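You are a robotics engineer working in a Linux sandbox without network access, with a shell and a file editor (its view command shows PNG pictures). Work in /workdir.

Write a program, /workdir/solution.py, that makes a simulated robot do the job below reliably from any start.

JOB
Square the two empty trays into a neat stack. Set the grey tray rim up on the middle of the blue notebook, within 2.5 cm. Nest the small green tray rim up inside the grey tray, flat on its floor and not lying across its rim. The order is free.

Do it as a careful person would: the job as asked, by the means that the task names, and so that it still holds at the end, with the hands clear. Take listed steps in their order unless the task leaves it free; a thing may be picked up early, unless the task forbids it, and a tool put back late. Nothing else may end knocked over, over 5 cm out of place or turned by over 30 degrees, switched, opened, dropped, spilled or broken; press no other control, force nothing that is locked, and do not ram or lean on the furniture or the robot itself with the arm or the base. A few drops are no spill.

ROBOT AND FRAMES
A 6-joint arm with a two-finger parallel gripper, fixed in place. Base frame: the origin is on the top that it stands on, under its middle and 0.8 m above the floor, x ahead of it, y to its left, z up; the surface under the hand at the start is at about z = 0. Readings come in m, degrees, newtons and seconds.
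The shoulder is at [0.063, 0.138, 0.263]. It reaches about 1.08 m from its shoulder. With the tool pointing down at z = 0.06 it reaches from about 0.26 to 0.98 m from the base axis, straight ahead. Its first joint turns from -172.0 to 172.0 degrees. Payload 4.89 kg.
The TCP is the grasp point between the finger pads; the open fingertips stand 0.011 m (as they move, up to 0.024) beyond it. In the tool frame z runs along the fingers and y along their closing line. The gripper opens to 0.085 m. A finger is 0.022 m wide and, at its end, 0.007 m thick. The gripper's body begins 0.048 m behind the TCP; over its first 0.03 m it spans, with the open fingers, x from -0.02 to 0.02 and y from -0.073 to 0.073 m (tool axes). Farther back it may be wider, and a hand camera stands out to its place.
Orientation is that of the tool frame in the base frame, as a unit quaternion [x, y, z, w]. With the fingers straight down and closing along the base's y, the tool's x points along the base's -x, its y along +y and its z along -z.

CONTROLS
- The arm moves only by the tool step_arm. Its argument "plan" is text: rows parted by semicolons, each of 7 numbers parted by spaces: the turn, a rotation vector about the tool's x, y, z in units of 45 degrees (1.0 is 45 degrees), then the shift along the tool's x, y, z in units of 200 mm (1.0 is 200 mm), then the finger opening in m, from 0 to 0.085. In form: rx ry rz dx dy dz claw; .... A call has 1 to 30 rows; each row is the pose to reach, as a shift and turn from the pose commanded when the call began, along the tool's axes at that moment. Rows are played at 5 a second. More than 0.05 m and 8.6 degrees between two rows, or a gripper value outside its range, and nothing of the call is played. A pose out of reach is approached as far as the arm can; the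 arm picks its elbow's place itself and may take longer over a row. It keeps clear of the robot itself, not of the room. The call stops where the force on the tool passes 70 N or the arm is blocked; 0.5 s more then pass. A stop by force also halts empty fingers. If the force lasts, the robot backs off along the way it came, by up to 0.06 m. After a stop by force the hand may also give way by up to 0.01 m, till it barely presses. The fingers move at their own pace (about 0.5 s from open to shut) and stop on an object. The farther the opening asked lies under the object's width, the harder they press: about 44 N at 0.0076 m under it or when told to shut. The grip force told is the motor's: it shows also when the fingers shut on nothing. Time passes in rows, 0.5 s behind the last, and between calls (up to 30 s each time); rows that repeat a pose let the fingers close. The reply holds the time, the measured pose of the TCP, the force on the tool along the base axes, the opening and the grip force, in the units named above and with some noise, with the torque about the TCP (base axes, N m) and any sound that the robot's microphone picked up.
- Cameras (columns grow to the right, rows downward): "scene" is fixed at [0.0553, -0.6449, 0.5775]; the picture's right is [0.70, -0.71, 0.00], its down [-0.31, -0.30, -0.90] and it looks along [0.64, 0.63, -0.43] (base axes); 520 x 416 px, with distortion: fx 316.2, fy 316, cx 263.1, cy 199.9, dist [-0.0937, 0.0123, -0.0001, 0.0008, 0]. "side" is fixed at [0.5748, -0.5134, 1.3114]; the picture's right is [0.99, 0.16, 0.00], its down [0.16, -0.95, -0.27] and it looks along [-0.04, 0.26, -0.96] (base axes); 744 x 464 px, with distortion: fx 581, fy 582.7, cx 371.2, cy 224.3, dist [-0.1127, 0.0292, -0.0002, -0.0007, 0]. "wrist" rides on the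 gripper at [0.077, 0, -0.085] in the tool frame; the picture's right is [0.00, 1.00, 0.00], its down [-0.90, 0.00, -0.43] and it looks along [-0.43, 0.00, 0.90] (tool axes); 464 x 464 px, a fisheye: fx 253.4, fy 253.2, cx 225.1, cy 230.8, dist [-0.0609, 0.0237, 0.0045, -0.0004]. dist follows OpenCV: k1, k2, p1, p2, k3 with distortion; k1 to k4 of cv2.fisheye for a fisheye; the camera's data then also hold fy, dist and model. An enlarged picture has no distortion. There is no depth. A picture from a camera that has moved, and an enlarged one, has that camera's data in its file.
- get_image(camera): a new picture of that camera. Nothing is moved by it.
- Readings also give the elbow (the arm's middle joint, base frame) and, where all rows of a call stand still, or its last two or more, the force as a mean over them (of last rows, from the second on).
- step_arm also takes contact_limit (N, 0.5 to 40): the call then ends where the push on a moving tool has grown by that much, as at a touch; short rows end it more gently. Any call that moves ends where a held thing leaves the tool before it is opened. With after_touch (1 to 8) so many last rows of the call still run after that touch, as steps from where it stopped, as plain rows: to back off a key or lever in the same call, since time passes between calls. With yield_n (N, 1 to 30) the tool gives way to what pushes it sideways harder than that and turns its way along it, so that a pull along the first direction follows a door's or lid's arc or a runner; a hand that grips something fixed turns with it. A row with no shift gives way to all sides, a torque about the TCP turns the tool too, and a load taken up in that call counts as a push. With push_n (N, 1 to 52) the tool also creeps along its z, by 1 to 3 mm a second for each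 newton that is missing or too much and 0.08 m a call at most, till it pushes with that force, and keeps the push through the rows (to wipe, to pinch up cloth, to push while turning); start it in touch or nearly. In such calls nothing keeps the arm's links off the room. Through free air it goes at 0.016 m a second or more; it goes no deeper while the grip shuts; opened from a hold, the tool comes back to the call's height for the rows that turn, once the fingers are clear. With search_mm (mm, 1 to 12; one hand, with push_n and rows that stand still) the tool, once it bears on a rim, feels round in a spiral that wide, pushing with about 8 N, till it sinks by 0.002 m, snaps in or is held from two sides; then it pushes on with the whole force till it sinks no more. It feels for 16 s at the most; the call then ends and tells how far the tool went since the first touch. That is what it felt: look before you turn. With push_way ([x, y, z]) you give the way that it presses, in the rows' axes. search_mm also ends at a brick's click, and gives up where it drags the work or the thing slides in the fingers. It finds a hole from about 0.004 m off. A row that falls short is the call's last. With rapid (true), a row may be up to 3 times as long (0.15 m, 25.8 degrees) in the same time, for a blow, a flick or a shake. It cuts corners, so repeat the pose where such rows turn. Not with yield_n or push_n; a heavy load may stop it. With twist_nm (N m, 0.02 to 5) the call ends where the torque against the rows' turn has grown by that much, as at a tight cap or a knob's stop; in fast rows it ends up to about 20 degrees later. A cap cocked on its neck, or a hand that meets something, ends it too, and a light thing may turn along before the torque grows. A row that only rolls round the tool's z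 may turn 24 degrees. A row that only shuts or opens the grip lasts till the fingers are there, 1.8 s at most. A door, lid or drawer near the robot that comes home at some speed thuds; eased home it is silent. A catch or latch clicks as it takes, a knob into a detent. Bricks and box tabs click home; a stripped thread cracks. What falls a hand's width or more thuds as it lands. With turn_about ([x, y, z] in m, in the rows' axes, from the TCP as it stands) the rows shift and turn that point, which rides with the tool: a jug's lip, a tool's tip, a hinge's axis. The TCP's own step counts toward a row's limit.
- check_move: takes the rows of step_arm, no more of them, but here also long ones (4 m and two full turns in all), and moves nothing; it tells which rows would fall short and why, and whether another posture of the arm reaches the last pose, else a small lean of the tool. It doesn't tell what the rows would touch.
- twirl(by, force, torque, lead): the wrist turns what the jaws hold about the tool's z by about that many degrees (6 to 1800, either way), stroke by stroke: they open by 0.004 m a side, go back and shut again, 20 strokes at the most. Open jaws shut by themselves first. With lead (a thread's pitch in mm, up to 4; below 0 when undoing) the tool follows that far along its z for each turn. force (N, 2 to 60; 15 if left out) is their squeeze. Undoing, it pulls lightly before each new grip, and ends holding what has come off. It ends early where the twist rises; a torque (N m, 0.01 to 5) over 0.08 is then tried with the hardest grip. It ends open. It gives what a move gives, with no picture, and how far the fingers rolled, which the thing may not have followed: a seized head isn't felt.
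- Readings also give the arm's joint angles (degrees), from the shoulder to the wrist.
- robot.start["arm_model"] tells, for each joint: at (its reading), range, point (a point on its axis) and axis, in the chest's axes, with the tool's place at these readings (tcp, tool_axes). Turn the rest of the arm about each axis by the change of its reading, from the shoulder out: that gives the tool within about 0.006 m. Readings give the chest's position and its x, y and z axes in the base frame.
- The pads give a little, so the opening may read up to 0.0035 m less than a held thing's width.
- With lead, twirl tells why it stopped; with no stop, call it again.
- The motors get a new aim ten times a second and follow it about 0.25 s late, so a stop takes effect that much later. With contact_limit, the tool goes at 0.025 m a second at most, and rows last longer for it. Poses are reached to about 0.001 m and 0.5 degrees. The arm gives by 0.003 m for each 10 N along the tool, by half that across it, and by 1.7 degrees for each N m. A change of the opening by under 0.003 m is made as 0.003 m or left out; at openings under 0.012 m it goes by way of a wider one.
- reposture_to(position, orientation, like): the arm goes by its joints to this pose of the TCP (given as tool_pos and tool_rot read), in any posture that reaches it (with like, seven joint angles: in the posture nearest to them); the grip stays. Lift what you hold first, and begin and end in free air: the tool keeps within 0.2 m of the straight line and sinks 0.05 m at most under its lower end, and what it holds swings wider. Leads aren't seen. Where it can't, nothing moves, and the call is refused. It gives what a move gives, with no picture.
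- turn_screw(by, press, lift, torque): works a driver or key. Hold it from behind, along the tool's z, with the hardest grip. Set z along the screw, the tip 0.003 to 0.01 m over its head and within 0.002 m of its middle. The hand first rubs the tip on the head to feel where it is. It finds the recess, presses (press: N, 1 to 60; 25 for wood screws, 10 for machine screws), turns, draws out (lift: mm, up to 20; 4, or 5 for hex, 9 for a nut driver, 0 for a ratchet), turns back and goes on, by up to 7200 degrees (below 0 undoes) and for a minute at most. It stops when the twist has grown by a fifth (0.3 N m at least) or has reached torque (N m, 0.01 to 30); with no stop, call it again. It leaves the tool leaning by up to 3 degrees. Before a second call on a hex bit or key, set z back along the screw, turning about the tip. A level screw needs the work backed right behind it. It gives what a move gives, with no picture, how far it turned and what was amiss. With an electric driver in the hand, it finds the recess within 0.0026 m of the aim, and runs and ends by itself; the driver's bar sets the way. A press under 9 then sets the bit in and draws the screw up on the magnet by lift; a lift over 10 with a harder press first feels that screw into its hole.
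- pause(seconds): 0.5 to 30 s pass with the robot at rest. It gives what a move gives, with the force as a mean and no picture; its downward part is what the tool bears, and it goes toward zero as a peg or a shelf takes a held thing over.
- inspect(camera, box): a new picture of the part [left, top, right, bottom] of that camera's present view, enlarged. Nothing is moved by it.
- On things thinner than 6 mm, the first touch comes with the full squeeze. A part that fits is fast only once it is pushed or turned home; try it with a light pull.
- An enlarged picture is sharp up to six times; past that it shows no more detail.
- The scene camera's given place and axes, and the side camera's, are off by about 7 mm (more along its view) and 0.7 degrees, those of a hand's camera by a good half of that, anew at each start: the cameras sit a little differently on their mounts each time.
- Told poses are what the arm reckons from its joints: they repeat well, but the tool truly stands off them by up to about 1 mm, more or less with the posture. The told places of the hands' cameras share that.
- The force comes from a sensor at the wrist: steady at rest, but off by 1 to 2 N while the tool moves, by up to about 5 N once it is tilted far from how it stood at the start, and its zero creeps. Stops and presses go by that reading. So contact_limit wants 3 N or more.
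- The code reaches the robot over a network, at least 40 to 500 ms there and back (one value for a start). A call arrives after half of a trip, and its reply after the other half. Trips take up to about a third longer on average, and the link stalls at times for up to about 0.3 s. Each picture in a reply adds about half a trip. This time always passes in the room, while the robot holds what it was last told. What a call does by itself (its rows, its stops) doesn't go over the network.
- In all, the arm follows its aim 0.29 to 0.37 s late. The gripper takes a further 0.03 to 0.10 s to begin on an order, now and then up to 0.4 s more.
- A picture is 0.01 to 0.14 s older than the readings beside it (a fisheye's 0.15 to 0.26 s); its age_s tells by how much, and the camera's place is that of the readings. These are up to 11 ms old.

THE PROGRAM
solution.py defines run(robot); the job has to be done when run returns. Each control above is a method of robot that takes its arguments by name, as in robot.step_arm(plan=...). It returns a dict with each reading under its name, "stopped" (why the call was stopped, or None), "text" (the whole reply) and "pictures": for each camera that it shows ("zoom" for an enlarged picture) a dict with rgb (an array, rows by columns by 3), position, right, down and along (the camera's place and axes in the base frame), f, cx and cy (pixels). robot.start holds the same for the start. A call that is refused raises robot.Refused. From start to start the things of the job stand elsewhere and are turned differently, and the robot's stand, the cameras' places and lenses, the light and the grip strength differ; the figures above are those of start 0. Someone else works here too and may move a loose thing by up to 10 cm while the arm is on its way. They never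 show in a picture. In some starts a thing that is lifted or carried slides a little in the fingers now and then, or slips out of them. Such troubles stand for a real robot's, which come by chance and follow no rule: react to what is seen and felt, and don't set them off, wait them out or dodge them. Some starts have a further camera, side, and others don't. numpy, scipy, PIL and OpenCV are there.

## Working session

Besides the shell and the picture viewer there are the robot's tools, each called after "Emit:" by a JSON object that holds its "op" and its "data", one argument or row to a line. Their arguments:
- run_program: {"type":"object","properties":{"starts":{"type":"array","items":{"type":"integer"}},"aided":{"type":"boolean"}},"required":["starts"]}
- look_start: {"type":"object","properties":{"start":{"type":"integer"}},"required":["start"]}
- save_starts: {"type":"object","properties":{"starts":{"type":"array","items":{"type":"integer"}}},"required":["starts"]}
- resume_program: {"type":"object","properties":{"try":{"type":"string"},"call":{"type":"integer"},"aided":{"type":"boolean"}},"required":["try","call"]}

Start 0 reads:
clock: 0.0
tool_pos: [0.6006, 0.1203, 0.3079]
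tool_rot: [0.0, 1.0, 0.0, -0.001]
wrist_force: [0.0, 0.0, 0.0]
moment: [0.0, 0.0, 0.0]
width: 0.0851
grasp_force: 0.0
joint angles: [-1.4, 9.3, 0.0, 100.4, 109.6, 90.0, -1.4]
elbow: [0.1289, 0.0049, 0.6821]
chest position: [0.0001, 0.0, 0.2629]
chest axes: [[1.0, 0.0, 0.0], [0.0, 1.0, 0.0], [0.0, 0.0, 1.0]]
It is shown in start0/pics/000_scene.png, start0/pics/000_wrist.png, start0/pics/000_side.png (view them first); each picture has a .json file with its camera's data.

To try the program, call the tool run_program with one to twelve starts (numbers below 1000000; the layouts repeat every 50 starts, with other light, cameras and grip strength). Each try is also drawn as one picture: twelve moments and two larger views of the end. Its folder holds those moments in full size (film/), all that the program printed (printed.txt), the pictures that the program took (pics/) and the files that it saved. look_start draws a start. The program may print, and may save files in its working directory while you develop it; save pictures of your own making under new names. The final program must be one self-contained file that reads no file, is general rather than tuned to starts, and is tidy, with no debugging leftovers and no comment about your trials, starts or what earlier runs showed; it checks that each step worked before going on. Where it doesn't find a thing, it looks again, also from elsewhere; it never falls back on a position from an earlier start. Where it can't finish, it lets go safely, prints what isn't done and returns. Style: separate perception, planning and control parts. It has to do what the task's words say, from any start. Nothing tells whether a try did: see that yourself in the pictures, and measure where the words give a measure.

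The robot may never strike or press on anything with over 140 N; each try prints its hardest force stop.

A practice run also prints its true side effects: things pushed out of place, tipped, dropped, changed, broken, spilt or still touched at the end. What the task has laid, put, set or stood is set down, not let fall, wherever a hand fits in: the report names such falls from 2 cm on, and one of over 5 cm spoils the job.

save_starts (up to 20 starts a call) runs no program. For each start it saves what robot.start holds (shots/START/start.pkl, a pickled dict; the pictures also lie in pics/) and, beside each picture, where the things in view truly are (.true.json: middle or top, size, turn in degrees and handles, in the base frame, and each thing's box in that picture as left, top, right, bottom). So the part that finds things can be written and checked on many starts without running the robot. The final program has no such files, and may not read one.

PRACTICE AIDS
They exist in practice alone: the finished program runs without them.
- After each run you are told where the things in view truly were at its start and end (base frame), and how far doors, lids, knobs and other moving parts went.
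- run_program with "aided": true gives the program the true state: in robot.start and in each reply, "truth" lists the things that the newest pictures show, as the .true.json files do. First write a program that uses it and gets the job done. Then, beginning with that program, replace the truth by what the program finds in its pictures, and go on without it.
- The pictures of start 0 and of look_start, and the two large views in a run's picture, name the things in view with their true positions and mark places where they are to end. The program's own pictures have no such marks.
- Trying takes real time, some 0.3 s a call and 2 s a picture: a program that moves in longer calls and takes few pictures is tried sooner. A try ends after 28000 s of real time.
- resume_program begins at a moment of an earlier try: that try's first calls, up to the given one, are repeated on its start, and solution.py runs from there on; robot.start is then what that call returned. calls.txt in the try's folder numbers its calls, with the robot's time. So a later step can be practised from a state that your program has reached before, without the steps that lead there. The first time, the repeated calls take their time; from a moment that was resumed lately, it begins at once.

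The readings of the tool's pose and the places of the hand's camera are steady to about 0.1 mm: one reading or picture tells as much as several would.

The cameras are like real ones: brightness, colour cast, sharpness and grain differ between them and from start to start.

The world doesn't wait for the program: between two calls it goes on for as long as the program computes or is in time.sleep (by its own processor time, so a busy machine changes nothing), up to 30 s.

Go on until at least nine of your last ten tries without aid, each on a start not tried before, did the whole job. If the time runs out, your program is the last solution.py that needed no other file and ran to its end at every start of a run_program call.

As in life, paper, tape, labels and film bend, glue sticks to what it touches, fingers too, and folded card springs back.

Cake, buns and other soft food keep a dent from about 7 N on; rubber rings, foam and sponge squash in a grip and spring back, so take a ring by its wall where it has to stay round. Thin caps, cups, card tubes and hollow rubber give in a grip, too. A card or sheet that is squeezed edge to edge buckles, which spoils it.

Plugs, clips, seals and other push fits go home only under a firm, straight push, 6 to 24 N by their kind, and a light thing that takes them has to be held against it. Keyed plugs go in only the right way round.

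```bash
cd /workdir; ls -laR . | head -50; cat start0/pics/*.json; python3 -c "import sys, numpy, scipy, cv2, PIL; print(sys.version, numpy.__version__, scipy.__version__, cv2.__version__, PIL.__version__)"; nproc; free -g
```

```text
.:
total 16
drwxr-xr-x  4 agent agent 4096 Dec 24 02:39 .
drwxr-xr-x 22 root  root  4096 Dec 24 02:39 ..
drwxr-xr-x  2 agent agent 4096 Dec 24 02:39 pics
drwxr-xr-x  3 agent agent 4096 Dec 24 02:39 start0

./pics:
total 8
drwxr-xr-x 2 agent agent 4096 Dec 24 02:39 .
drwxr-xr-x 4 agent agent 4096 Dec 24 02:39 ..

./start0:
total 12
drwxr-xr-x 3 agent agent 4096 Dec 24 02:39 .
drwxr-xr-x 4 agent agent 4096 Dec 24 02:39 ..
drwxr-xr-x 2 agent agent 4096 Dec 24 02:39 pics

./start0/pics:
total 1204
drwxr-xr-x 2 agent agent   4096 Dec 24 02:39 .
drwxr-xr-x 3 agent agent   4096 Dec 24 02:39 ..
-rw-r--r-- 1 agent agent    278 Jan  1  1970 000_scene.json
-rw-r--r-- 1 agent agent 325425 Jan  1  1970 000_scene.png
-rw-r--r-- 1 agent agent    276 Jan  1  1970 000_side.json
-rw-r--r-- 1 agent agent 502733 Jan  1  1970 000_side.png
-rw-r--r-- 1 agent agent    268 Jan  1  1970 000_wrist.json
-rw-r--r-- 1 agent agent 380207 Jan  1  1970 000_wrist.png
{"position": [0.0553, -0.6449, 0.5775], "right": [0.7025, -0.7117, 0.0], "down": [-0.3068, -0.3028, -0.9023], "along": [0.6422, 0.6339, -0.4311], "f": 316.2, "cx": 263.1, "cy": 199.9, "fy": 316.0, "dist": [-0.0937, 0.0123, -0.0001, 0.0008, 0], "model": "radial", "age_s": 0.076}{"position": [0.5748, -0.5134, 1.3114], "right": [0.9867, 0.1624, 0.0], "down": [0.1566, -0.9512, -0.2659], "along": [-0.0432, 0.2623, -0.964], "f": 581.0, "cx": 371.2, "cy": 224.3, "fy": 582.7, "dist": [-0.1127, 0.0292, -0.0002, -0.0007, 0], "model": "radial", "age_s": 0.08}{"position": [0.5238, 0.1211, 0.3923], "right": [0.0009, 1.0,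 -0.0019], "down": [0.903, -0.0, 0.4297], "along": [0.4297, -0.002, -0.903], "f": 253.4, "cx": 225.1, "cy": 230.8, "fy": 253.2, "dist": [-0.0609, 0.0237, 0.0045, -0.0004], "model": "fisheye", "age_s": 0.212}3.13.15 (main, Aug  5 2026, 12:25:43) [GCC 15.3.0] 2.3.5 1.16.1 4.12.0 12.3.0
2
               total        used        free      shared  buff/cache   available
Mem:               3           0           3           0           0           3
Swap:              0           0           0
```

View /workdir/start0/pics/000_scene.png

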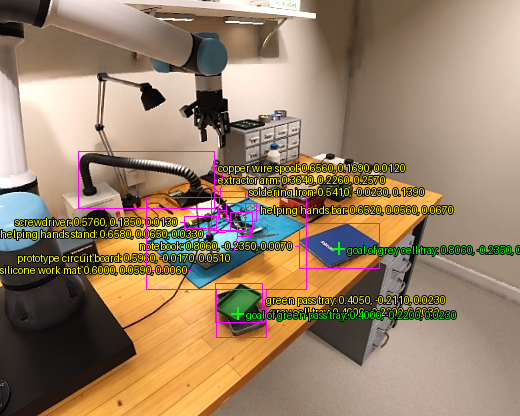

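View /workdir/start0/pics/000_wrist.png

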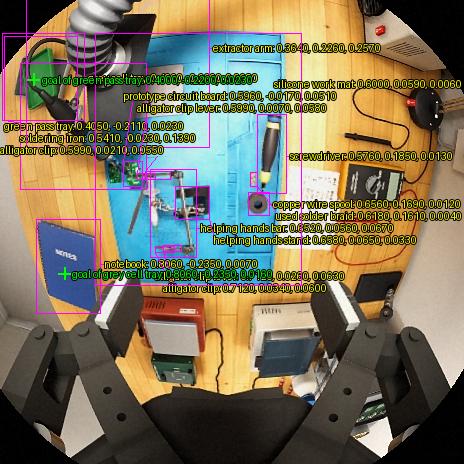

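View /workdir/start0/pics/000_side.png

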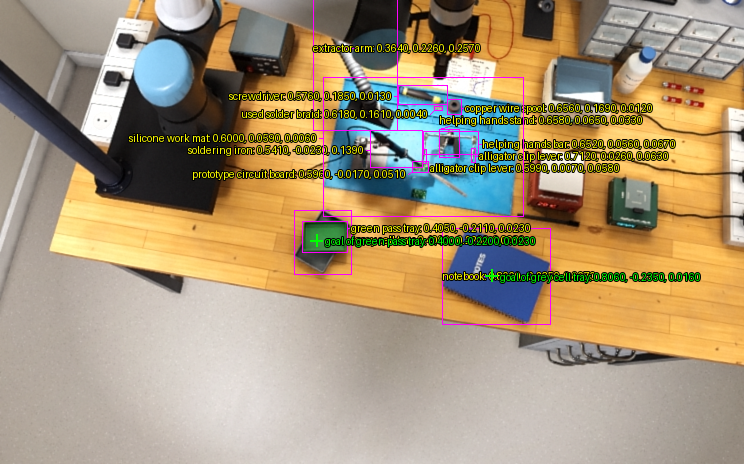

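Emit:
{"op": "save_starts", "data": {
  "starts": [0,1,2,3,4,5,6,7,8,9,10,11,12,13,14,15,16,17,18,19]
}}

```text
shots/0: start.pkl, pics/000_scene.true.json, pics/000_wrist.true.json, pics/000_side.true.json
shots/1: start.pkl, pics/000_scene.true.json, pics/000_wrist.true.json, pics/000_side.true.json
shots/2: start.pkl, pics/000_scene.true.json, pics/000_wrist.true.json, pics/000_side.true.json
shots/3: start.pkl, pics/000_scene.true.json, pics/000_wrist.true.json, pics/000_side.true.json
shots/4: start.pkl, pics/000_scene.true.json, pics/000_wrist.true.json, pics/000_side.true.json
shots/5: start.pkl, pics/000_scene.true.json, pics/000_wrist.true.json, pics/000_side.true.json
shots/6: start.pkl, pics/000_scene.true.json, pics/000_wrist.true.json, pics/000_side.true.json
shots/7: start.pkl, pics/000_scene.true.json, pics/000_wrist.true.json, pics/000_side.true.json
shots/8: start.pkl, pics/000_scene.true.json, pics/000_wrist.true.json, pics/000_side.true.json
shots/9: start.pkl, pics/000_scene.true.json, pics/000_wrist.true.json, pics/000_side.true.json
shots/10: start.pkl, pics/000_scene.true.json, pics/000_wrist.true.json, pics/000_side.true.json
shots/11: start.pkl, pics/000_scene.true.json, pics/000_wrist.true.json, pics/000_side.true.json
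shots/12: start.pkl, pics/000_scene.true.json, pics/000_wrist.true.json, pics/000_side.true.json
shots/13: start.pkl, pics/000_scene.true.json, pics/000_wrist.true.json, pics/000_side.true.json
shots/14: start.pkl, pics/000_scene.true.json, pics/000_wrist.true.json, pics/000_side.true.json
shots/15: start.pkl, pics/000_scene.true.json, pics/000_wrist.true.json, pics/000_side.true.json
shots/16: start.pkl, pics/000_scene.true.json, pics/000_wrist.true.json, pics/000_side.true.json
shots/17: start.pkl, pics/000_scene.true.json, pics/000_wrist.true.json, pics/000_side.true.json
shots/18: start.pkl, pics/000_scene.true.json, pics/000_wrist.true.json, pics/000_side.true.json
shots/19: start.pkl, pics/000_scene.true.json, pics/000_wrist.true.json, pics/000_side.true.json
```

```bash
cd /workdir; ls -R shots/0 shots/1; cat shots/0/pics/000_side.true.json; echo; python3 -c "
import pickle
s=pickle.load(open('shots/0/start.pkl','rb'))
for k,v in s.items():
    if k=='pictures':
        for c,p in v.items():
            print(c,{a:(b if a!='rgb' else b.shape) for a,b in p.items()})
    else: print(k,repr(v))
"
```

```text
shots/0:
pics
start.pkl

shots/0/pics:
000_scene.json
000_scene.png
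000_scene.true.json
000_side.json
000_side.png
000_side.true.json
000_wrist.json
000_wrist.png
000_wrist.true.json

shots/1:
pics
start.pkl

shots/1/pics:
000_scene.json
000_scene.png
000_scene.true.json
000_side.json
000_side.png
000_side.true.json
000_wrist.json
000_wrist.png
000_wrist.true.json
{"time_s": 0.0, "things": [{"name": "grey cell tray", "centre": [0.4, -0.22, 0.008], "size": [0.13, 0.08, 0.016], "yaw": 70.0, "tilt": 0, "foot_top_z": [0.0, 0.016], "box": [294, 210, 351, 274]}, {"name": "notebook", "centre": [0.806, -0.235, 0.007], "size": [0.155, 0.21, 0.013], "yaw": 75.0, "tilt": 0, "foot_top_z": [0.0, 0.013], "box": [442, 228, 550, 324]}, {"name": "green pass tray", "centre": [0.405, -0.211, 0.023], "size": [0.1, 0.07, 0.014], "yaw": 10.0, "tilt": 0, "foot_top_z": [0.016, 0.03], "box": [302, 221, 347, 252]}, {"name": "soldering iron", "centre": [0.541, -0.023, 0.139], "size": [0.024, 0.024, 0.208], "yaw": 94.0, "tilt": 34, "foot_top_z": [0.047, 0.232], "box": [370, 130, 422, 167]}, {"name": "helping hands bar", "centre": [0.652, 0.056, 0.067], "handles": [[0.675, 0.065, 0.065]], "moves": "turns", "axis": [0.0, 0.0, 1.0], "pivot": [0.65, 0.062, 0.065], "now": 0.0, "shut_open": [0.0, 35.0], "box": [423, 131, 478, 154]}, {"name": "extractor arm", "centre": [0.364, 0.226, 0.257], "handles": [[0.344, 0.229, 0.281]], "moves": "turns", "axis": [0.0, 0.0, -1.0], "pivot": [0.3, 0.42, 0.15], "now": 0.0, "shut_open": [0.0, 40.0], "box": [313, -29, 397, 130]}, {"name": "alligator clip", "centre": [0.599, 0.021, 0.055], "moves": "turns", "axis": [-0.04, 0.98, 0.17], "pivot": [0.597, 0.049, 0.061], "now": -0.0, "shut_open": [0.0, 90.0]}, {"name": "alligator clip lever", "centre": [0.599, 0.007, 0.058], "handles": [[0.599, 0.018, 0.063]], "moves": "turns", "axis": [-1.0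, -0.02, 0.01], "pivot": [0.599, 0.009, 0.056], "now": -0.2, "shut_open": [-3.0, 22.0], "box": [422, 149, 426, 163]}, {"name": "alligator clip lever", "centre": [0.712, 0.026, 0.063], "handles": [[0.712, 0.038, 0.067]], "moves": "turns", "axis": [-1.0, 0.0, 0.0], "pivot": [0.712, 0.028, 0.062], "now": -0.1, "shut_open": [0.0, 22.0], "box": [471, 148, 475, 162]}, {"name": "alligator clip", "centre": [0.712, 0.034, 0.06], "moves": "turns", "axis": [0.0, 1.0, 0.06], "pivot": [0.712, 0.056, 0.063], "now": 0.0, "shut_open": [0.0, 90.0]}, {"name": "prototype circuit board", "centre": [0.596, -0.017, 0.051], "size": [0.035, 0.023, 0.004], "yaw": 2.0, "tilt": 10, "foot_top_z": [0.047, 0.055], "box": [412, 161, 428, 172]}, {"name": "helping hands stand", "centre": [0.658, 0.065, 0.033], "size": [0.057, 0.054, 0.059], "yaw": 0.0, "tilt": 0, "foot_top_z": [0.003, 0.062], "box": [439, 129, 459, 157]}, {"name": "screwdriver", "centre": [0.576, 0.185, 0.013], "size": [0.125, 0.029, 0.022], "yaw": 0.0, "tilt": 2, "foot_top_z": [0.0, 0.027], "box": [398, 85, 447, 104]}, {"name": "copper wire spool", "centre": [0.656, 0.169, 0.012], "size": [0.031, 0.031, 0.017], "yaw": 0.0, "tilt": 0, "foot_top_z": [0.003, 0.02], "box": [447, 99, 461, 114]}, {"name": "used solder braid", "centre": [0.618, 0.161, 0.004], "size": [0.023, 0.01, 0.002], "yaw": 0.0, "tilt": 0, "foot_top_z": [0.003, 0.005], "box": [434, 106, 442, 110]}, {"name": "silicone work mat", "centre": [0.6, 0.059, 0.006], "size": [0.45, 0.293, 0.012], "yaw": 0.0, "tilt": 0, "foot_top_z": [0.0, 0.012], "box": [323, 77, 523, 216]}]}
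stopped None
text 'clock: 0.0\ntool_pos: [0.6006, 0.1203, 0.3079]\ntool_rot: [0.0, 1.0, 0.0, -0.001]\nwrist_force: [0.0, 0.0, 0.0]\nmoment: [0.0, 0.0, 0.0]\nwidth: 0.0851\ngrasp_force: 0.0\njoint angles: [-1.4, 9.3, 0.0, 100.4, 109.6, 90.0, -1.4]\nelbow: [0.1289, 0.0049, 0.6821]\nchest position: [0.0001, 0.0, 0.2629]\nchest axes: [[1.0, 0.0, 0.0], [0.0, 1.0, 0.0], [0.0, 0.0, 1.0]]'
clock 0.0
tool_pos [0.6006, 0.1203, 0.3079]
tool_rot [0.0, 1.0, 0.0, -0.001]
wrist_force [0.0, 0.0, 0.0]
moment [0.0, 0.0, 0.0]
width 0.0851
grasp_force 0.0
joint angles [-1.4, 9.3, 0.0, 100.4, 109.6, 90.0, -1.4]
elbow [0.1289, 0.0049, 0.6821]
chest position [0.0001, 0.0, 0.2629]
chest axes [[1.0, 0.0, 0.0], [0.0, 1.0, 0.0], [0.0, 0.0, 1.0]]
scene {'position': array([ 0.0553, -0.6449,  0.5775]), 'right': array([ 0.7025, -0.7117,  0.    ]), 'down': array([-0.3068, -0.3028, -0.9023]), 'along': array([ 0.6422,  0.6339, -0.4311]), 'f': 316.2, 'cx': 263.1, 'cy': 199.9, 'fy': 316.0, 'dist': array([-0.0937,  0.0123, -0.0001,  0.0008,  0.    ]), 'model': 'radial', 'age_s': 0.076, 'rgb': (416, 520, 3)}
wrist {'position': array([0.5238, 0.1211, 0.3923]), 'right': array([ 9.0e-04,  1.0e+00, -1.9e-03]), 'down': array([ 0.903 , -0.    ,  0.4297]), 'along': array([ 0.4297, -0.002 , -0.903 ]), 'f': 253.4, 'cx': 225.1, 'cy': 230.8, 'fy': 253.2, 'dist': array([-0.0609,  0.0237,  0.0045, -0.0004]), 'model': 'fisheye', 'age_s': 0.212, 'rgb': (464, 464, 3)}
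side {'position': array([ 0.5748, -0.5134,  1.3114]), 'right': array([0.9867, 0.1624, 0.    ]), 'down': array([ 0.1566, -0.9512, -0.2659]), 'along': array([-0.0432,  0.2623, -0.964 ]), 'f': 581.0, 'cx': 371.2, 'cy': 224.3, 'fy': 582.7, 'dist': array([-0.1127,  0.0292, -0.0002, -0.0007,  0.    ]), 'model': 'radial', 'age_s': 0.08, 'rgb': (464, 744, 3)}
arm_model {'at': [-1.42, 9.31, 0.0, 100.42, 109.63, 90.04, -1.4], 'range': [[-170.0, 170.0], [-95.0, 112.0], [0.0, 0.0], [2.0, 164.0], [-66.0, 273.0], [-170.0, 170.0], [-175.0, 175.0]], 'point': [[0.06, 0.0, 0.0], [0.0634, 0.138, 0.0], [0.0634, 0.138, 0.0], [0.1289, 0.0053, 0.4194], [0.4978, -0.0038, 0.2872], [0.5009, 0.1231, 0.2872], [0.6007, 0.1206, 0.187]], 'axis': [[0.0, 0.0, 1.0], [0.0248, 0.9997, 0.0], [0.0, 0.0, 0.0], [0.0248, 0.9997, 0.0], [-0.0248, -0.9997, 0.0], [-0.9997, 0.0248, 0.0016], [-0.0016, -0.0007, -1.0]], 'slides': [False, False, False, False, False, False, False], 'tcp': [0.6005, 0.1205, 0.045], 'tool_axes': [[-1.0, 0.0004, 0.0016], [0.0004, 1.0, -0.0007], [-0.0016, -0.0007, -1.0]]}
```

Emit:
{"op": "save_starts", "data": {
  "starts": [20,21,22,23,24,25,26,27,28,29]
}}

```text
shots/20: start.pkl, pics/000_scene.true.json, pics/000_wrist.true.json, pics/000_side.true.json
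shots/21: start.pkl, pics/000_scene.true.json, pics/000_wrist.true.json, pics/000_side.true.json
shots/22: start.pkl, pics/000_scene.true.json, pics/000_wrist.true.json, pics/000_side.true.json
shots/23: start.pkl, pics/000_scene.true.json, pics/000_wrist.true.json, pics/000_side.true.json
shots/24: start.pkl, pics/000_scene.true.json, pics/000_wrist.true.json, pics/000_side.true.json
shots/25: start.pkl, pics/000_scene.true.json, pics/000_wrist.true.json, pics/000_side.true.json
shots/26: start.pkl, pics/000_scene.true.json, pics/000_wrist.true.json, pics/000_side.true.json
shots/27: start.pkl, pics/000_scene.true.json, pics/000_wrist.true.json, pics/000_side.true.json
shots/28: start.pkl, pics/000_scene.true.json, pics/000_wrist.true.json, pics/000_side.true.json
shots/29: start.pkl, pics/000_scene.true.json, pics/000_wrist.true.json, pics/000_side.true.json
```

```bash
cd /workdir; cat > tab.py <<'E'
import pickle,json,glob,sys,os
for i in sorted(int(x) for x in os.listdir('shots')):
    s=pickle.load(open(f'shots/{i}/start.pkl','rb'))
    th={}
    for f in glob.glob(f'shots/{i}/pics/*.true.json'):
        for t in json.load(open(f))['things']: th[t['name']]=t
    print(i,list(s['pictures']),s['tool_pos'],s['tool_rot'],s['chest position'], s['pictures']['scene']['position'])
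    for n in ['grey cell tray','green pass tray','notebook']:
        t=th.get(n)
        print('    ',n,t and (t['centre'],t['size'],t['yaw'],t['tilt'],t['foot_top_z']))
    print('    ',[ (n,th[n]['centre']) for n in th if n in ('soldering iron','extractor arm','silicone work mat')], len(th))
E
python3 tab.py
```

```text
0 ['scene', 'wrist', 'side'] [0.6006, 0.1203, 0.3079] [0.0, 1.0, 0.0, -0.001] [0.0001, 0.0, 0.2629] [ 0.0553 -0.6449  0.5775]
     grey cell tray ([0.4, -0.22, 0.008], [0.13, 0.08, 0.016], 70.0, 0, [0.0, 0.016])
     green pass tray ([0.405, -0.211, 0.023], [0.1, 0.07, 0.014], 10.0, 0, [0.016, 0.03])
     notebook ([0.806, -0.235, 0.007], [0.155, 0.21, 0.013], 75.0, 0, [0.0, 0.013])
     [('soldering iron', [0.541, -0.023, 0.139]), ('extractor arm', [0.364, 0.226, 0.257]), ('silicone work mat', [0.6, 0.059, 0.006])] 14
1 ['scene', 'wrist', 'side'] [0.4329, -0.0867, 0.3046] [0.0, 1.0, 0.0, 0.0] [-0.0, -0.0, 0.2627] [ 0.2213 -0.6435  0.5763]
     grey cell tray ([0.35, -0.22, 0.008], [0.13, 0.08, 0.016], 70.0, 0, [0.0, 0.016])
     green pass tray ([0.355, -0.211, 0.023], [0.1, 0.07, 0.014], 10.0, 0, [0.016, 0.03])
     notebook ([0.725, -0.23, 0.007], [0.155, 0.21, 0.013], 44.0, 0, [0.0, 0.013])
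     [('soldering iron', [0.491, -0.023, 0.139]), ('extractor arm', [0.314, 0.226, 0.257]), ('silicone work mat', [0.55, 0.059, 0.006])] 15
2 ['scene', 'wrist', 'side'] [0.5191, 0.0335, 0.2711] [0.0, 1.0, 0.001, -0.001] [-0.0002, -0.0, 0.2629] [ 0.0562 -0.4973  0.5765]
     grey cell tray ([0.3, -0.22, 0.008], [0.13, 0.08, 0.016], 70.0, 0, [0.0, 0.016])
     green pass tray ([0.305, -0.211, 0.023], [0.1, 0.07, 0.014], 10.0, 0, [0.016, 0.03])
     notebook ([0.628, -0.256, 0.007], [0.155, 0.21, 0.013], 124.0, 0, [0.0, 0.013])
     [('soldering iron', [0.441, -0.023, 0.139]), ('silicone work mat', [0.5, 0.059, 0.006])] 14
3 ['scene', 'wrist', 'side'] [0.6298, -0.083, 0.26] [-0.001, 1.0, 0.0, 0.0] [0.0001, 0.0001, 0.263] [ 0.0537 -0.4958  0.5752]
     grey cell tray ([0.3, -0.22, 0.008], [0.13, 0.08, 0.016], 70.0, 0, [0.0, 0.016])
     green pass tray ([0.305, -0.211, 0.023], [0.1, 0.07, 0.014], 10.0, 0, [0.016, 0.03])
     notebook ([0.646, -0.242, 0.007], [0.155, 0.21, 0.013], 8.0, 0, [0.0, 0.013])
     [('soldering iron', [0.441, -0.023, 0.139])] 15
4 ['scene', 'wrist', 'side'] [0.5847, 0.0799, 0.2604] [0.0, 1.0, 0.001, 0.0] [0.0, -0.0, 0.2629] [ 0.0533 -0.4948  0.5757]
     grey cell tray ([0.35, -0.22, 0.008], [0.13, 0.08, 0.016], 70.0, 0, [0.0, 0.016])
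     green pass tray ([0.355, -0.211, 0.023], [0.1, 0.07, 0.014], 10.0, 0, [0.016, 0.03])
     notebook ([0.795, -0.232, 0.007], [0.155, 0.21, 0.013], 10.0, 0, [0.0, 0.013])
     [('soldering iron', [0.491, -0.023, 0.139]), ('silicone work mat', [0.55, 0.059, 0.006])] 14
5 ['scene', 'wrist', 'side'] [0.515, -0.0063, 0.2972] [0.0, 1.0, 0.0, -0.001] [0.0001, 0.0001, 0.2629] [ 0.4007 -0.6442  0.5754]
     grey cell tray ([0.35, -0.22, 0.008], [0.13, 0.08, 0.016], 70.0, 0, [0.0, 0.016])
     green pass tray ([0.355, -0.211, 0.023], [0.1, 0.07, 0.014], 10.0, 0, [0.016, 0.03])
     notebook ([0.689, -0.25, 0.007], [0.155, 0.21, 0.013], 75.0, 0, [0.0, 0.013])
     [('soldering iron', [0.491, -0.023, 0.139]), ('silicone work mat', [0.55, 0.059, 0.006])] 15
6 ['scene', 'wrist', 'side'] [0.5986, 0.1086, 0.2293] [0.0, 1.0, 0.0, 0.0] [0.0002, -0.0, 0.263] [ 0.0564 -0.4983  0.5761]
     grey cell tray ([0.3, -0.22, 0.008], [0.13, 0.08, 0.016], 70.0, 0, [0.0, 0.016])
     green pass tray ([0.305, -0.211, 0.023], [0.1, 0.07, 0.014], 10.0, 0, [0.016, 0.03])
     notebook ([0.591, -0.26, 0.007], [0.155, 0.21, 0.013], 179.0, 0, [0.0, 0.013])
     [('soldering iron', [0.441, -0.023, 0.139]), ('silicone work mat', [0.5, 0.059, 0.006])] 14
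7 ['scene', 'wrist', 'side'] [0.4929, 0.0125, 0.3149] [0.0, 1.0, 0.0, 0.001] [0.0001, 0.0, 0.263] [ 0.4033 -0.6451  0.5754]
     grey cell tray ([0.35, -0.22, 0.008], [0.13, 0.08, 0.016], 70.0, 0, [0.0, 0.016])
     green pass tray ([0.355, -0.211, 0.023], [0.1, 0.07, 0.014], 10.0, 0, [0.016, 0.03])
     notebook ([0.553, -0.26, 0.007], [0.155, 0.21, 0.013], -11.0, 0, [0.0, 0.013])
     [('soldering iron', [0.491, -0.023, 0.139]), ('extractor arm', [0.314, 0.226, 0.257]), ('silicone work mat', [0.55, 0.059, 0.006])] 14
8 ['scene', 'wrist', 'side'] [0.4233, -0.3441, 0.2871] [0.0, 1.0, 0.0, 0.0] [-0.0002, -0.0, 0.2631] [ 0.2195 -0.6459  0.734 ]
     grey cell tray ([0.4, -0.22, 0.008], [0.13, 0.08, 0.016], 70.0, 0, [0.0, 0.016])
     green pass tray ([0.405, -0.211, 0.023], [0.1, 0.07, 0.014], 10.0, 0, [0.016, 0.03])
     notebook ([0.86, -0.242, 0.007], [0.155, 0.21, 0.013], -70.0, 0, [0.0, 0.013])
     [('soldering iron', [0.541, -0.023, 0.139])] 8
9 ['scene', 'wrist', 'side'] [0.5619, -0.1675, 0.3364] [0.0, 1.0, 0.0, 0.0] [0.0, 0.0, 0.263] [ 0.0547 -0.4955  0.576 ]
     grey cell tray ([0.3, -0.22, 0.008], [0.13, 0.08, 0.016], 70.0, 0, [0.0, 0.016])
     green pass tray ([0.305, -0.211, 0.023], [0.1, 0.07, 0.014], 10.0, 0, [0.016, 0.03])
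     notebook ([0.53, -0.253, 0.007], [0.155, 0.21, 0.013], 26.0, 0, [0.0, 0.013])
     [('soldering iron', [0.441, -0.023, 0.139])] 15
10 ['scene', 'wrist', 'side'] [0.1401, -0.4458, 0.298] [0.0, 1.0, 0.0, 0.0] [0.0, 0.0001, 0.2629] [ 0.3979 -0.6433  0.5735]
     grey cell tray ([0.35, -0.22, 0.008], [0.13, 0.08, 0.016], 70.0, 0, [0.0, 0.016])
     green pass tray ([0.355, -0.211, 0.023], [0.1, 0.07, 0.014], 10.0, 0, [0.016, 0.03])
     notebook ([0.546, -0.247, 0.007], [0.155, 0.21, 0.013], 152.0, 0, [0.0, 0.013])
     [] 3
11 ['scene', 'wrist', 'side'] [0.4984, -0.2284, 0.2812] [0.0, 1.0, -0.001, 0.001] [0.0001, 0.0001, 0.2631] [ 0.0541 -0.6483  0.7342]
     grey cell tray ([0.35, -0.22, 0.008], [0.13, 0.08, 0.016], 70.0, 0, [0.0, 0.016])
     green pass tray ([0.355, -0.211, 0.023], [0.1, 0.07, 0.014], 10.0, 0, [0.016, 0.03])
     notebook ([0.705, -0.262, 0.007], [0.155, 0.21, 0.013], -123.0, 0, [0.0, 0.013])
     [('soldering iron', [0.491, -0.023, 0.139])] 14
12 ['scene', 'wrist', 'side'] [0.3851, -0.2881, 0.2753] [0.0, 1.0, 0.001, 0.0] [-0.0, 0.0002, 0.2631] [ 0.2222 -0.6452  0.5748]
     grey cell tray ([0.35, -0.22, 0.008], [0.13, 0.08, 0.016], 70.0, 0, [0.0, 0.016])
     green pass tray ([0.355, -0.211, 0.023], [0.1, 0.07, 0.014], 10.0, 0, [0.016, 0.03])
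     notebook ([0.72, -0.279, 0.007], [0.155, 0.21, 0.013], -83.0, 0, [0.0, 0.013])
     [('soldering iron', [0.491, -0.023, 0.139])] 13
13 ['scene', 'wrist', 'side'] [0.4988, -0.3901, 0.3313] [-0.001, 1.0, 0.0, 0.0] [-0.0, -0.0, 0.263] [ 0.2213 -0.6441  0.7355]
     grey cell tray ([0.35, -0.22, 0.008], [0.13, 0.08, 0.016], 70.0, 0, [0.0, 0.016])
     green pass tray ([0.355, -0.211, 0.023], [0.1, 0.07, 0.014], 10.0, 0, [0.016, 0.03])
     notebook ([0.509, -0.227, 0.007], [0.155, 0.21, 0.013], -2.0, 0, [0.0, 0.013])
     [('soldering iron', [0.491, -0.023, 0.139])] 4
14 ['scene', 'wrist', 'side'] [0.5411, -0.1271, 0.2368] [0.0, 1.0, 0.0, -0.001] [0.0, -0.0001, 0.263] [ 0.0554 -0.4996  0.575 ]
     grey cell tray ([0.35, -0.22, 0.008], [0.13, 0.08, 0.016], 70.0, 0, [0.0, 0.016])
     green pass tray ([0.355, -0.211, 0.023], [0.1, 0.07, 0.014], 10.0, 0, [0.016, 0.03])
     notebook ([0.561, -0.263, 0.007], [0.155, 0.21, 0.013], -178.0, 0, [0.0, 0.013])
     [('soldering iron', [0.491, -0.023, 0.139])] 14
15 ['scene', 'wrist', 'side'] [0.4564, -0.4459, 0.293] [0.0, 1.0, 0.0, 0.0] [0.0001, 0.0, 0.2629] [ 0.0563 -0.4986  0.576 ]
     grey cell tray ([0.35, -0.22, 0.008], [0.13, 0.08, 0.016], 70.0, 0, [0.0, 0.016])
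     green pass tray ([0.355, -0.211, 0.023], [0.1, 0.07, 0.014], 10.0, 0, [0.016, 0.03])
     notebook ([0.686, -0.247, 0.007], [0.155, 0.21, 0.013], 117.0, 0, [0.0, 0.013])
     [('soldering iron', [0.491, -0.023, 0.139])] 4
16 ['scene', 'wrist', 'side'] [0.5849, -0.0514, 0.2384] [0.0, 1.0, 0.0, 0.0] [-0.0002, -0.0001, 0.2628] [ 0.2223 -0.6434  0.5768]
     grey cell tray ([0.35, -0.22, 0.008], [0.13, 0.08, 0.016], 70.0, 0, [0.0, 0.016])
     green pass tray ([0.355, -0.211, 0.023], [0.1, 0.07, 0.014], 10.0, 0, [0.016, 0.03])
     notebook ([0.552, -0.251, 0.007], [0.155, 0.21, 0.013], -150.0, 0, [0.0, 0.013])
     [('soldering iron', [0.491, -0.023, 0.139])] 14
17 ['scene', 'wrist', 'side'] [0.2373, -0.5743, 0.2317] [0.0, 1.0, 0.0, -0.001] [-0.0, -0.0002, 0.2631] [ 0.3995 -0.6448  0.5747]
     grey cell tray ([0.35, -0.22, 0.008], [0.13, 0.08, 0.016], 70.0, 0, [0.0, 0.016])
     green pass tray ([0.355, -0.211, 0.023], [0.1, 0.07, 0.014], 10.0, 0, [0.016, 0.03])
     notebook ([0.686, -0.218, 0.007], [0.155, 0.21, 0.013], 75.0, 0, [0.0, 0.013])
     [] 3
18 ['scene', 'wrist', 'side'] [0.5569, -0.0327, 0.3006] [0.0, 1.0, 0.0, 0.0] [0.0001, -0.0001, 0.2629] [ 0.0534 -0.6445  0.5761]
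     grey cell tray ([0.35, -0.22, 0.008], [0.13, 0.08, 0.016], 70.0, 0, [0.0, 0.016])
     green pass tray ([0.355, -0.211, 0.023], [0.1, 0.07, 0.014], 10.0, 0, [0.016, 0.03])
     notebook ([0.737, -0.266, 0.007], [0.155, 0.21, 0.013], -168.0, 0, [0.0, 0.013])
     [('soldering iron', [0.491, -0.023, 0.139])] 14
19 ['scene', 'wrist', 'side'] [0.5088, -0.3042, 0.3329] [0.0, 1.0, 0.0, 0.0] [0.0001, 0.0002, 0.263] [ 0.2255 -0.4986  0.5752]
     grey cell tray ([0.35, -0.22, 0.008], [0.13, 0.08, 0.016], 70.0, 0, [0.0, 0.016])
     green pass tray ([0.355, -0.211, 0.023], [0.1, 0.07, 0.014], 10.0, 0, [0.016, 0.03])
     notebook ([0.658, -0.219, 0.007], [0.155, 0.21, 0.013], -169.0, 0, [0.0, 0.013])
     [('soldering iron', [0.491, -0.023, 0.139])] 12
20 ['scene', 'wrist', 'side'] [0.5723, -0.1085, 0.3031] [0.0, 1.0, 0.0, 0.0] [0.0002, 0.0001, 0.263] [ 0.4011 -0.6444  0.5751]
     grey cell tray ([0.35, -0.22, 0.008], [0.13, 0.08, 0.016], 70.0, 0, [0.0, 0.016])
     green pass tray ([0.355, -0.211, 0.023], [0.1, 0.07, 0.014], 10.0, 0, [0.016, 0.03])
     notebook ([0.543, -0.249, 0.007], [0.155, 0.21, 0.013], -16.0, 0, [0.0, 0.013])
     [('soldering iron', [0.491, -0.023, 0.139]), ('silicone work mat', [0.55, 0.059, 0.006])] 15
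21 ['scene', 'wrist', 'side'] [0.507, -0.1748, 0.2526] [0.001, 1.0, -0.001, 0.0] [-0.0002, 0.0, 0.2629] [ 0.0552 -0.4956  0.5765]
     grey cell tray ([0.35, -0.22, 0.008], [0.13, 0.08, 0.016], 70.0, 0, [0.0, 0.016])
     green pass tray ([0.355, -0.211, 0.023], [0.1, 0.07, 0.014], 10.0, 0, [0.016, 0.03])
     notebook ([0.708, -0.256, 0.007], [0.155, 0.21, 0.013], -33.0, 0, [0.0, 0.013])
     [('soldering iron', [0.491, -0.023, 0.139]), ('silicone work mat', [0.55, 0.059, 0.006])] 14
22 ['scene', 'wrist', 'side'] [0.3978, -0.1824, 0.2816] [0.0, 1.0, -0.001, -0.001] [0.0001, -0.0002, 0.2629] [ 0.2211 -0.6454  0.7344]
     grey cell tray ([0.3, -0.22, 0.008], [0.13, 0.08, 0.016], 70.0, 0, [0.0, 0.016])
     green pass tray ([0.305, -0.211, 0.023], [0.1, 0.07, 0.014], 10.0, 0, [0.016, 0.03])
     notebook ([0.685, -0.248, 0.007], [0.155, 0.21, 0.013], 81.0, 0, [0.0, 0.013])
     [('soldering iron', [0.441, -0.023, 0.139])] 15
23 ['scene', 'wrist', 'side'] [0.576, 0.1198, 0.3333] [0.0, 1.0, -0.001, -0.001] [0.0, 0.0001, 0.263] [ 0.4022 -0.4944  0.5755]
     grey cell tray ([0.4, -0.22, 0.008], [0.13, 0.08, 0.016], 70.0, 0, [0.0, 0.016])
     green pass tray ([0.405, -0.211, 0.023], [0.1, 0.07, 0.014], 10.0, 0, [0.016, 0.03])
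     notebook ([0.63, -0.273, 0.007], [0.155, 0.21, 0.013], -102.0, 0, [0.0, 0.013])
     [('soldering iron', [0.541, -0.023, 0.139]), ('extractor arm', [0.364, 0.226, 0.257]), ('silicone work mat', [0.6, 0.059, 0.006])] 14
24 ['scene', 'wrist', 'side'] [0.5482, 0.1318, 0.3253] [0.001, 1.0, -0.001, 0.002] [-0.0, 0.0, 0.263] [ 0.0559 -0.498   0.5757]
     grey cell tray ([0.3, -0.22, 0.008], [0.13, 0.08, 0.016], 70.0, 0, [0.0, 0.016])
     green pass tray ([0.305, -0.211, 0.023], [0.1, 0.07, 0.014], 10.0, 0, [0.016, 0.03])
     notebook ([0.75, -0.236, 0.007], [0.155, 0.21, 0.013], 62.0, 0, [0.0, 0.013])
     [('soldering iron', [0.441, -0.023, 0.139]), ('extractor arm', [0.264, 0.226, 0.257]), ('silicone work mat', [0.5, 0.059, 0.006])] 14
25 ['scene', 'wrist', 'side'] [0.3364, -0.3279, 0.3296] [-0.001, 1.0, -0.001, 0.0] [-0.0, -0.0001, 0.263] [ 0.0538 -0.6442  0.5768]
     grey cell tray ([0.4, -0.22, 0.008], [0.13, 0.08, 0.016], 70.0, 0, [0.0, 0.016])
     green pass tray ([0.405, -0.211, 0.023], [0.1, 0.07, 0.014], 10.0, 0, [0.016, 0.03])
     notebook ([0.619, -0.238, 0.007], [0.155, 0.21, 0.013], -68.0, 0, [0.0, 0.013])
     [('soldering iron', [0.541, -0.023, 0.139])] 6
26 ['scene', 'wrist', 'side'] [0.5077, -0.1511, 0.2476] [0.0, 1.0, 0.0, 0.0] [0.0, -0.0, 0.2629] [ 0.0566 -0.6471  0.5772]
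     grey cell tray ([0.4, -0.22, 0.008], [0.13, 0.08, 0.016], 70.0, 0, [0.0, 0.016])
     green pass tray ([0.405, -0.211, 0.023], [0.1, 0.07, 0.014], 10.0, 0, [0.016, 0.03])
     notebook ([0.713, -0.258, 0.007], [0.155, 0.21, 0.013], -7.0, 0, [0.0, 0.013])
     [('soldering iron', [0.541, -0.023, 0.139]), ('silicone work mat', [0.6, 0.059, 0.006]), ('extractor arm', [0.364, 0.226, 0.257])] 16
27 ['scene', 'wrist', 'side'] [0.5227, 0.1854, 0.2946] [0.0, 1.0, 0.0, 0.0] [0.0002, -0.0001, 0.263] [ 0.402  -0.6437  0.5762]
     grey cell tray ([0.35, -0.22, 0.008], [0.13, 0.08, 0.016], 70.0, 0, [0.0, 0.016])
     green pass tray ([0.355, -0.211, 0.023], [0.1, 0.07, 0.014], 10.0, 0, [0.016, 0.03])
     notebook ([0.802, -0.218, 0.007], [0.155, 0.21, 0.013], 109.0, 0, [0.0, 0.013])
     [('extractor arm', [0.314, 0.226, 0.257]), ('soldering iron', [0.491, -0.023, 0.139]), ('silicone work mat', [0.55, 0.059, 0.006])] 14
28 ['scene', 'wrist', 'side'] [0.2315, -0.5851, 0.3061] [0.0, 1.0, 0.0, 0.0] [-0.0001, 0.0001, 0.263] [ 0.3978 -0.6469  0.5738]
     grey cell tray ([0.35, -0.22, 0.008], [0.13, 0.08, 0.016], 70.0, 0, [0.0, 0.016])
     green pass tray ([0.355, -0.211, 0.023], [0.1, 0.07, 0.014], 10.0, 0, [0.016, 0.03])
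     notebook ([0.694, -0.259, 0.007], [0.155, 0.21, 0.013], 29.0, 0, [0.0, 0.013])
     [] 3
29 ['scene', 'wrist', 'side'] [0.4639, -0.116, 0.2756] [0.0, 1.0, -0.001, 0.0] [-0.0001, 0.0002, 0.263] [ 0.2246 -0.4979  0.7346]
     grey cell tray ([0.35, -0.22, 0.008], [0.13, 0.08, 0.016], 70.0, 0, [0.0, 0.016])
     green pass tray ([0.355, -0.211, 0.023], [0.1, 0.07, 0.014], 10.0, 0, [0.016, 0.03])
     notebook ([0.714, -0.238, 0.007], [0.155, 0.21, 0.013], -95.0, 0, [0.0, 0.013])
     [('soldering iron', [0.491, -0.023, 0.139]), ('silicone work mat', [0.55, 0.059, 0.006]), ('extractor arm', [0.314, 0.226, 0.257])] 16
```

```bash
cd /workdir; mkdir -p view; cat > mont.py <<'E'
import sys,cv2,numpy as np
def mont(ims,cols,out,scale=1.0):
    h=max(i.shape[0] for i in ims); w=max(i.shape[1] for i in ims)
    rows=(len(ims)+cols-1)//cols
    M=np.zeros((rows*h,cols*w,3),np.uint8)
    for k,i in enumerate(ims):
        M[(k//cols)*h:(k//cols)*h+i.shape[0],(k%cols)*w:(k%cols)*w+i.shape[1]]=i
    if scale!=1: M=cv2.resize(M,None,fx=scale,fy=scale,interpolation=cv2.INTER_AREA if scale<1 else cv2.INTER_CUBIC)
    cv2.imwrite(out,M)
if __name__=='__main__':
    mont([cv2.imread(f) for f in sys.argv[4:]],int(sys.argv[2]),sys.argv[1],float(sys.argv[3]))
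E
python3 mont.py view/scenes.png 4 1 $(for i in 1 2 3 5 7 8 10 13 17 19 23 29; do echo shots/$i/pics/000_scene.png; done)
python3 mont.py view/wrists.png 4 1 $(for i in 1 2 3 5 7 8 10 13 17 19 22 29; do echo shots/$i/pics/000_wrist.png; done)
python3 mont.py view/sides.png 3 0.9 $(for i in 1 2 3 5 7 8 10 13 17; do echo shots/$i/pics/000_side.png; done)
```

```text
(no output)
```

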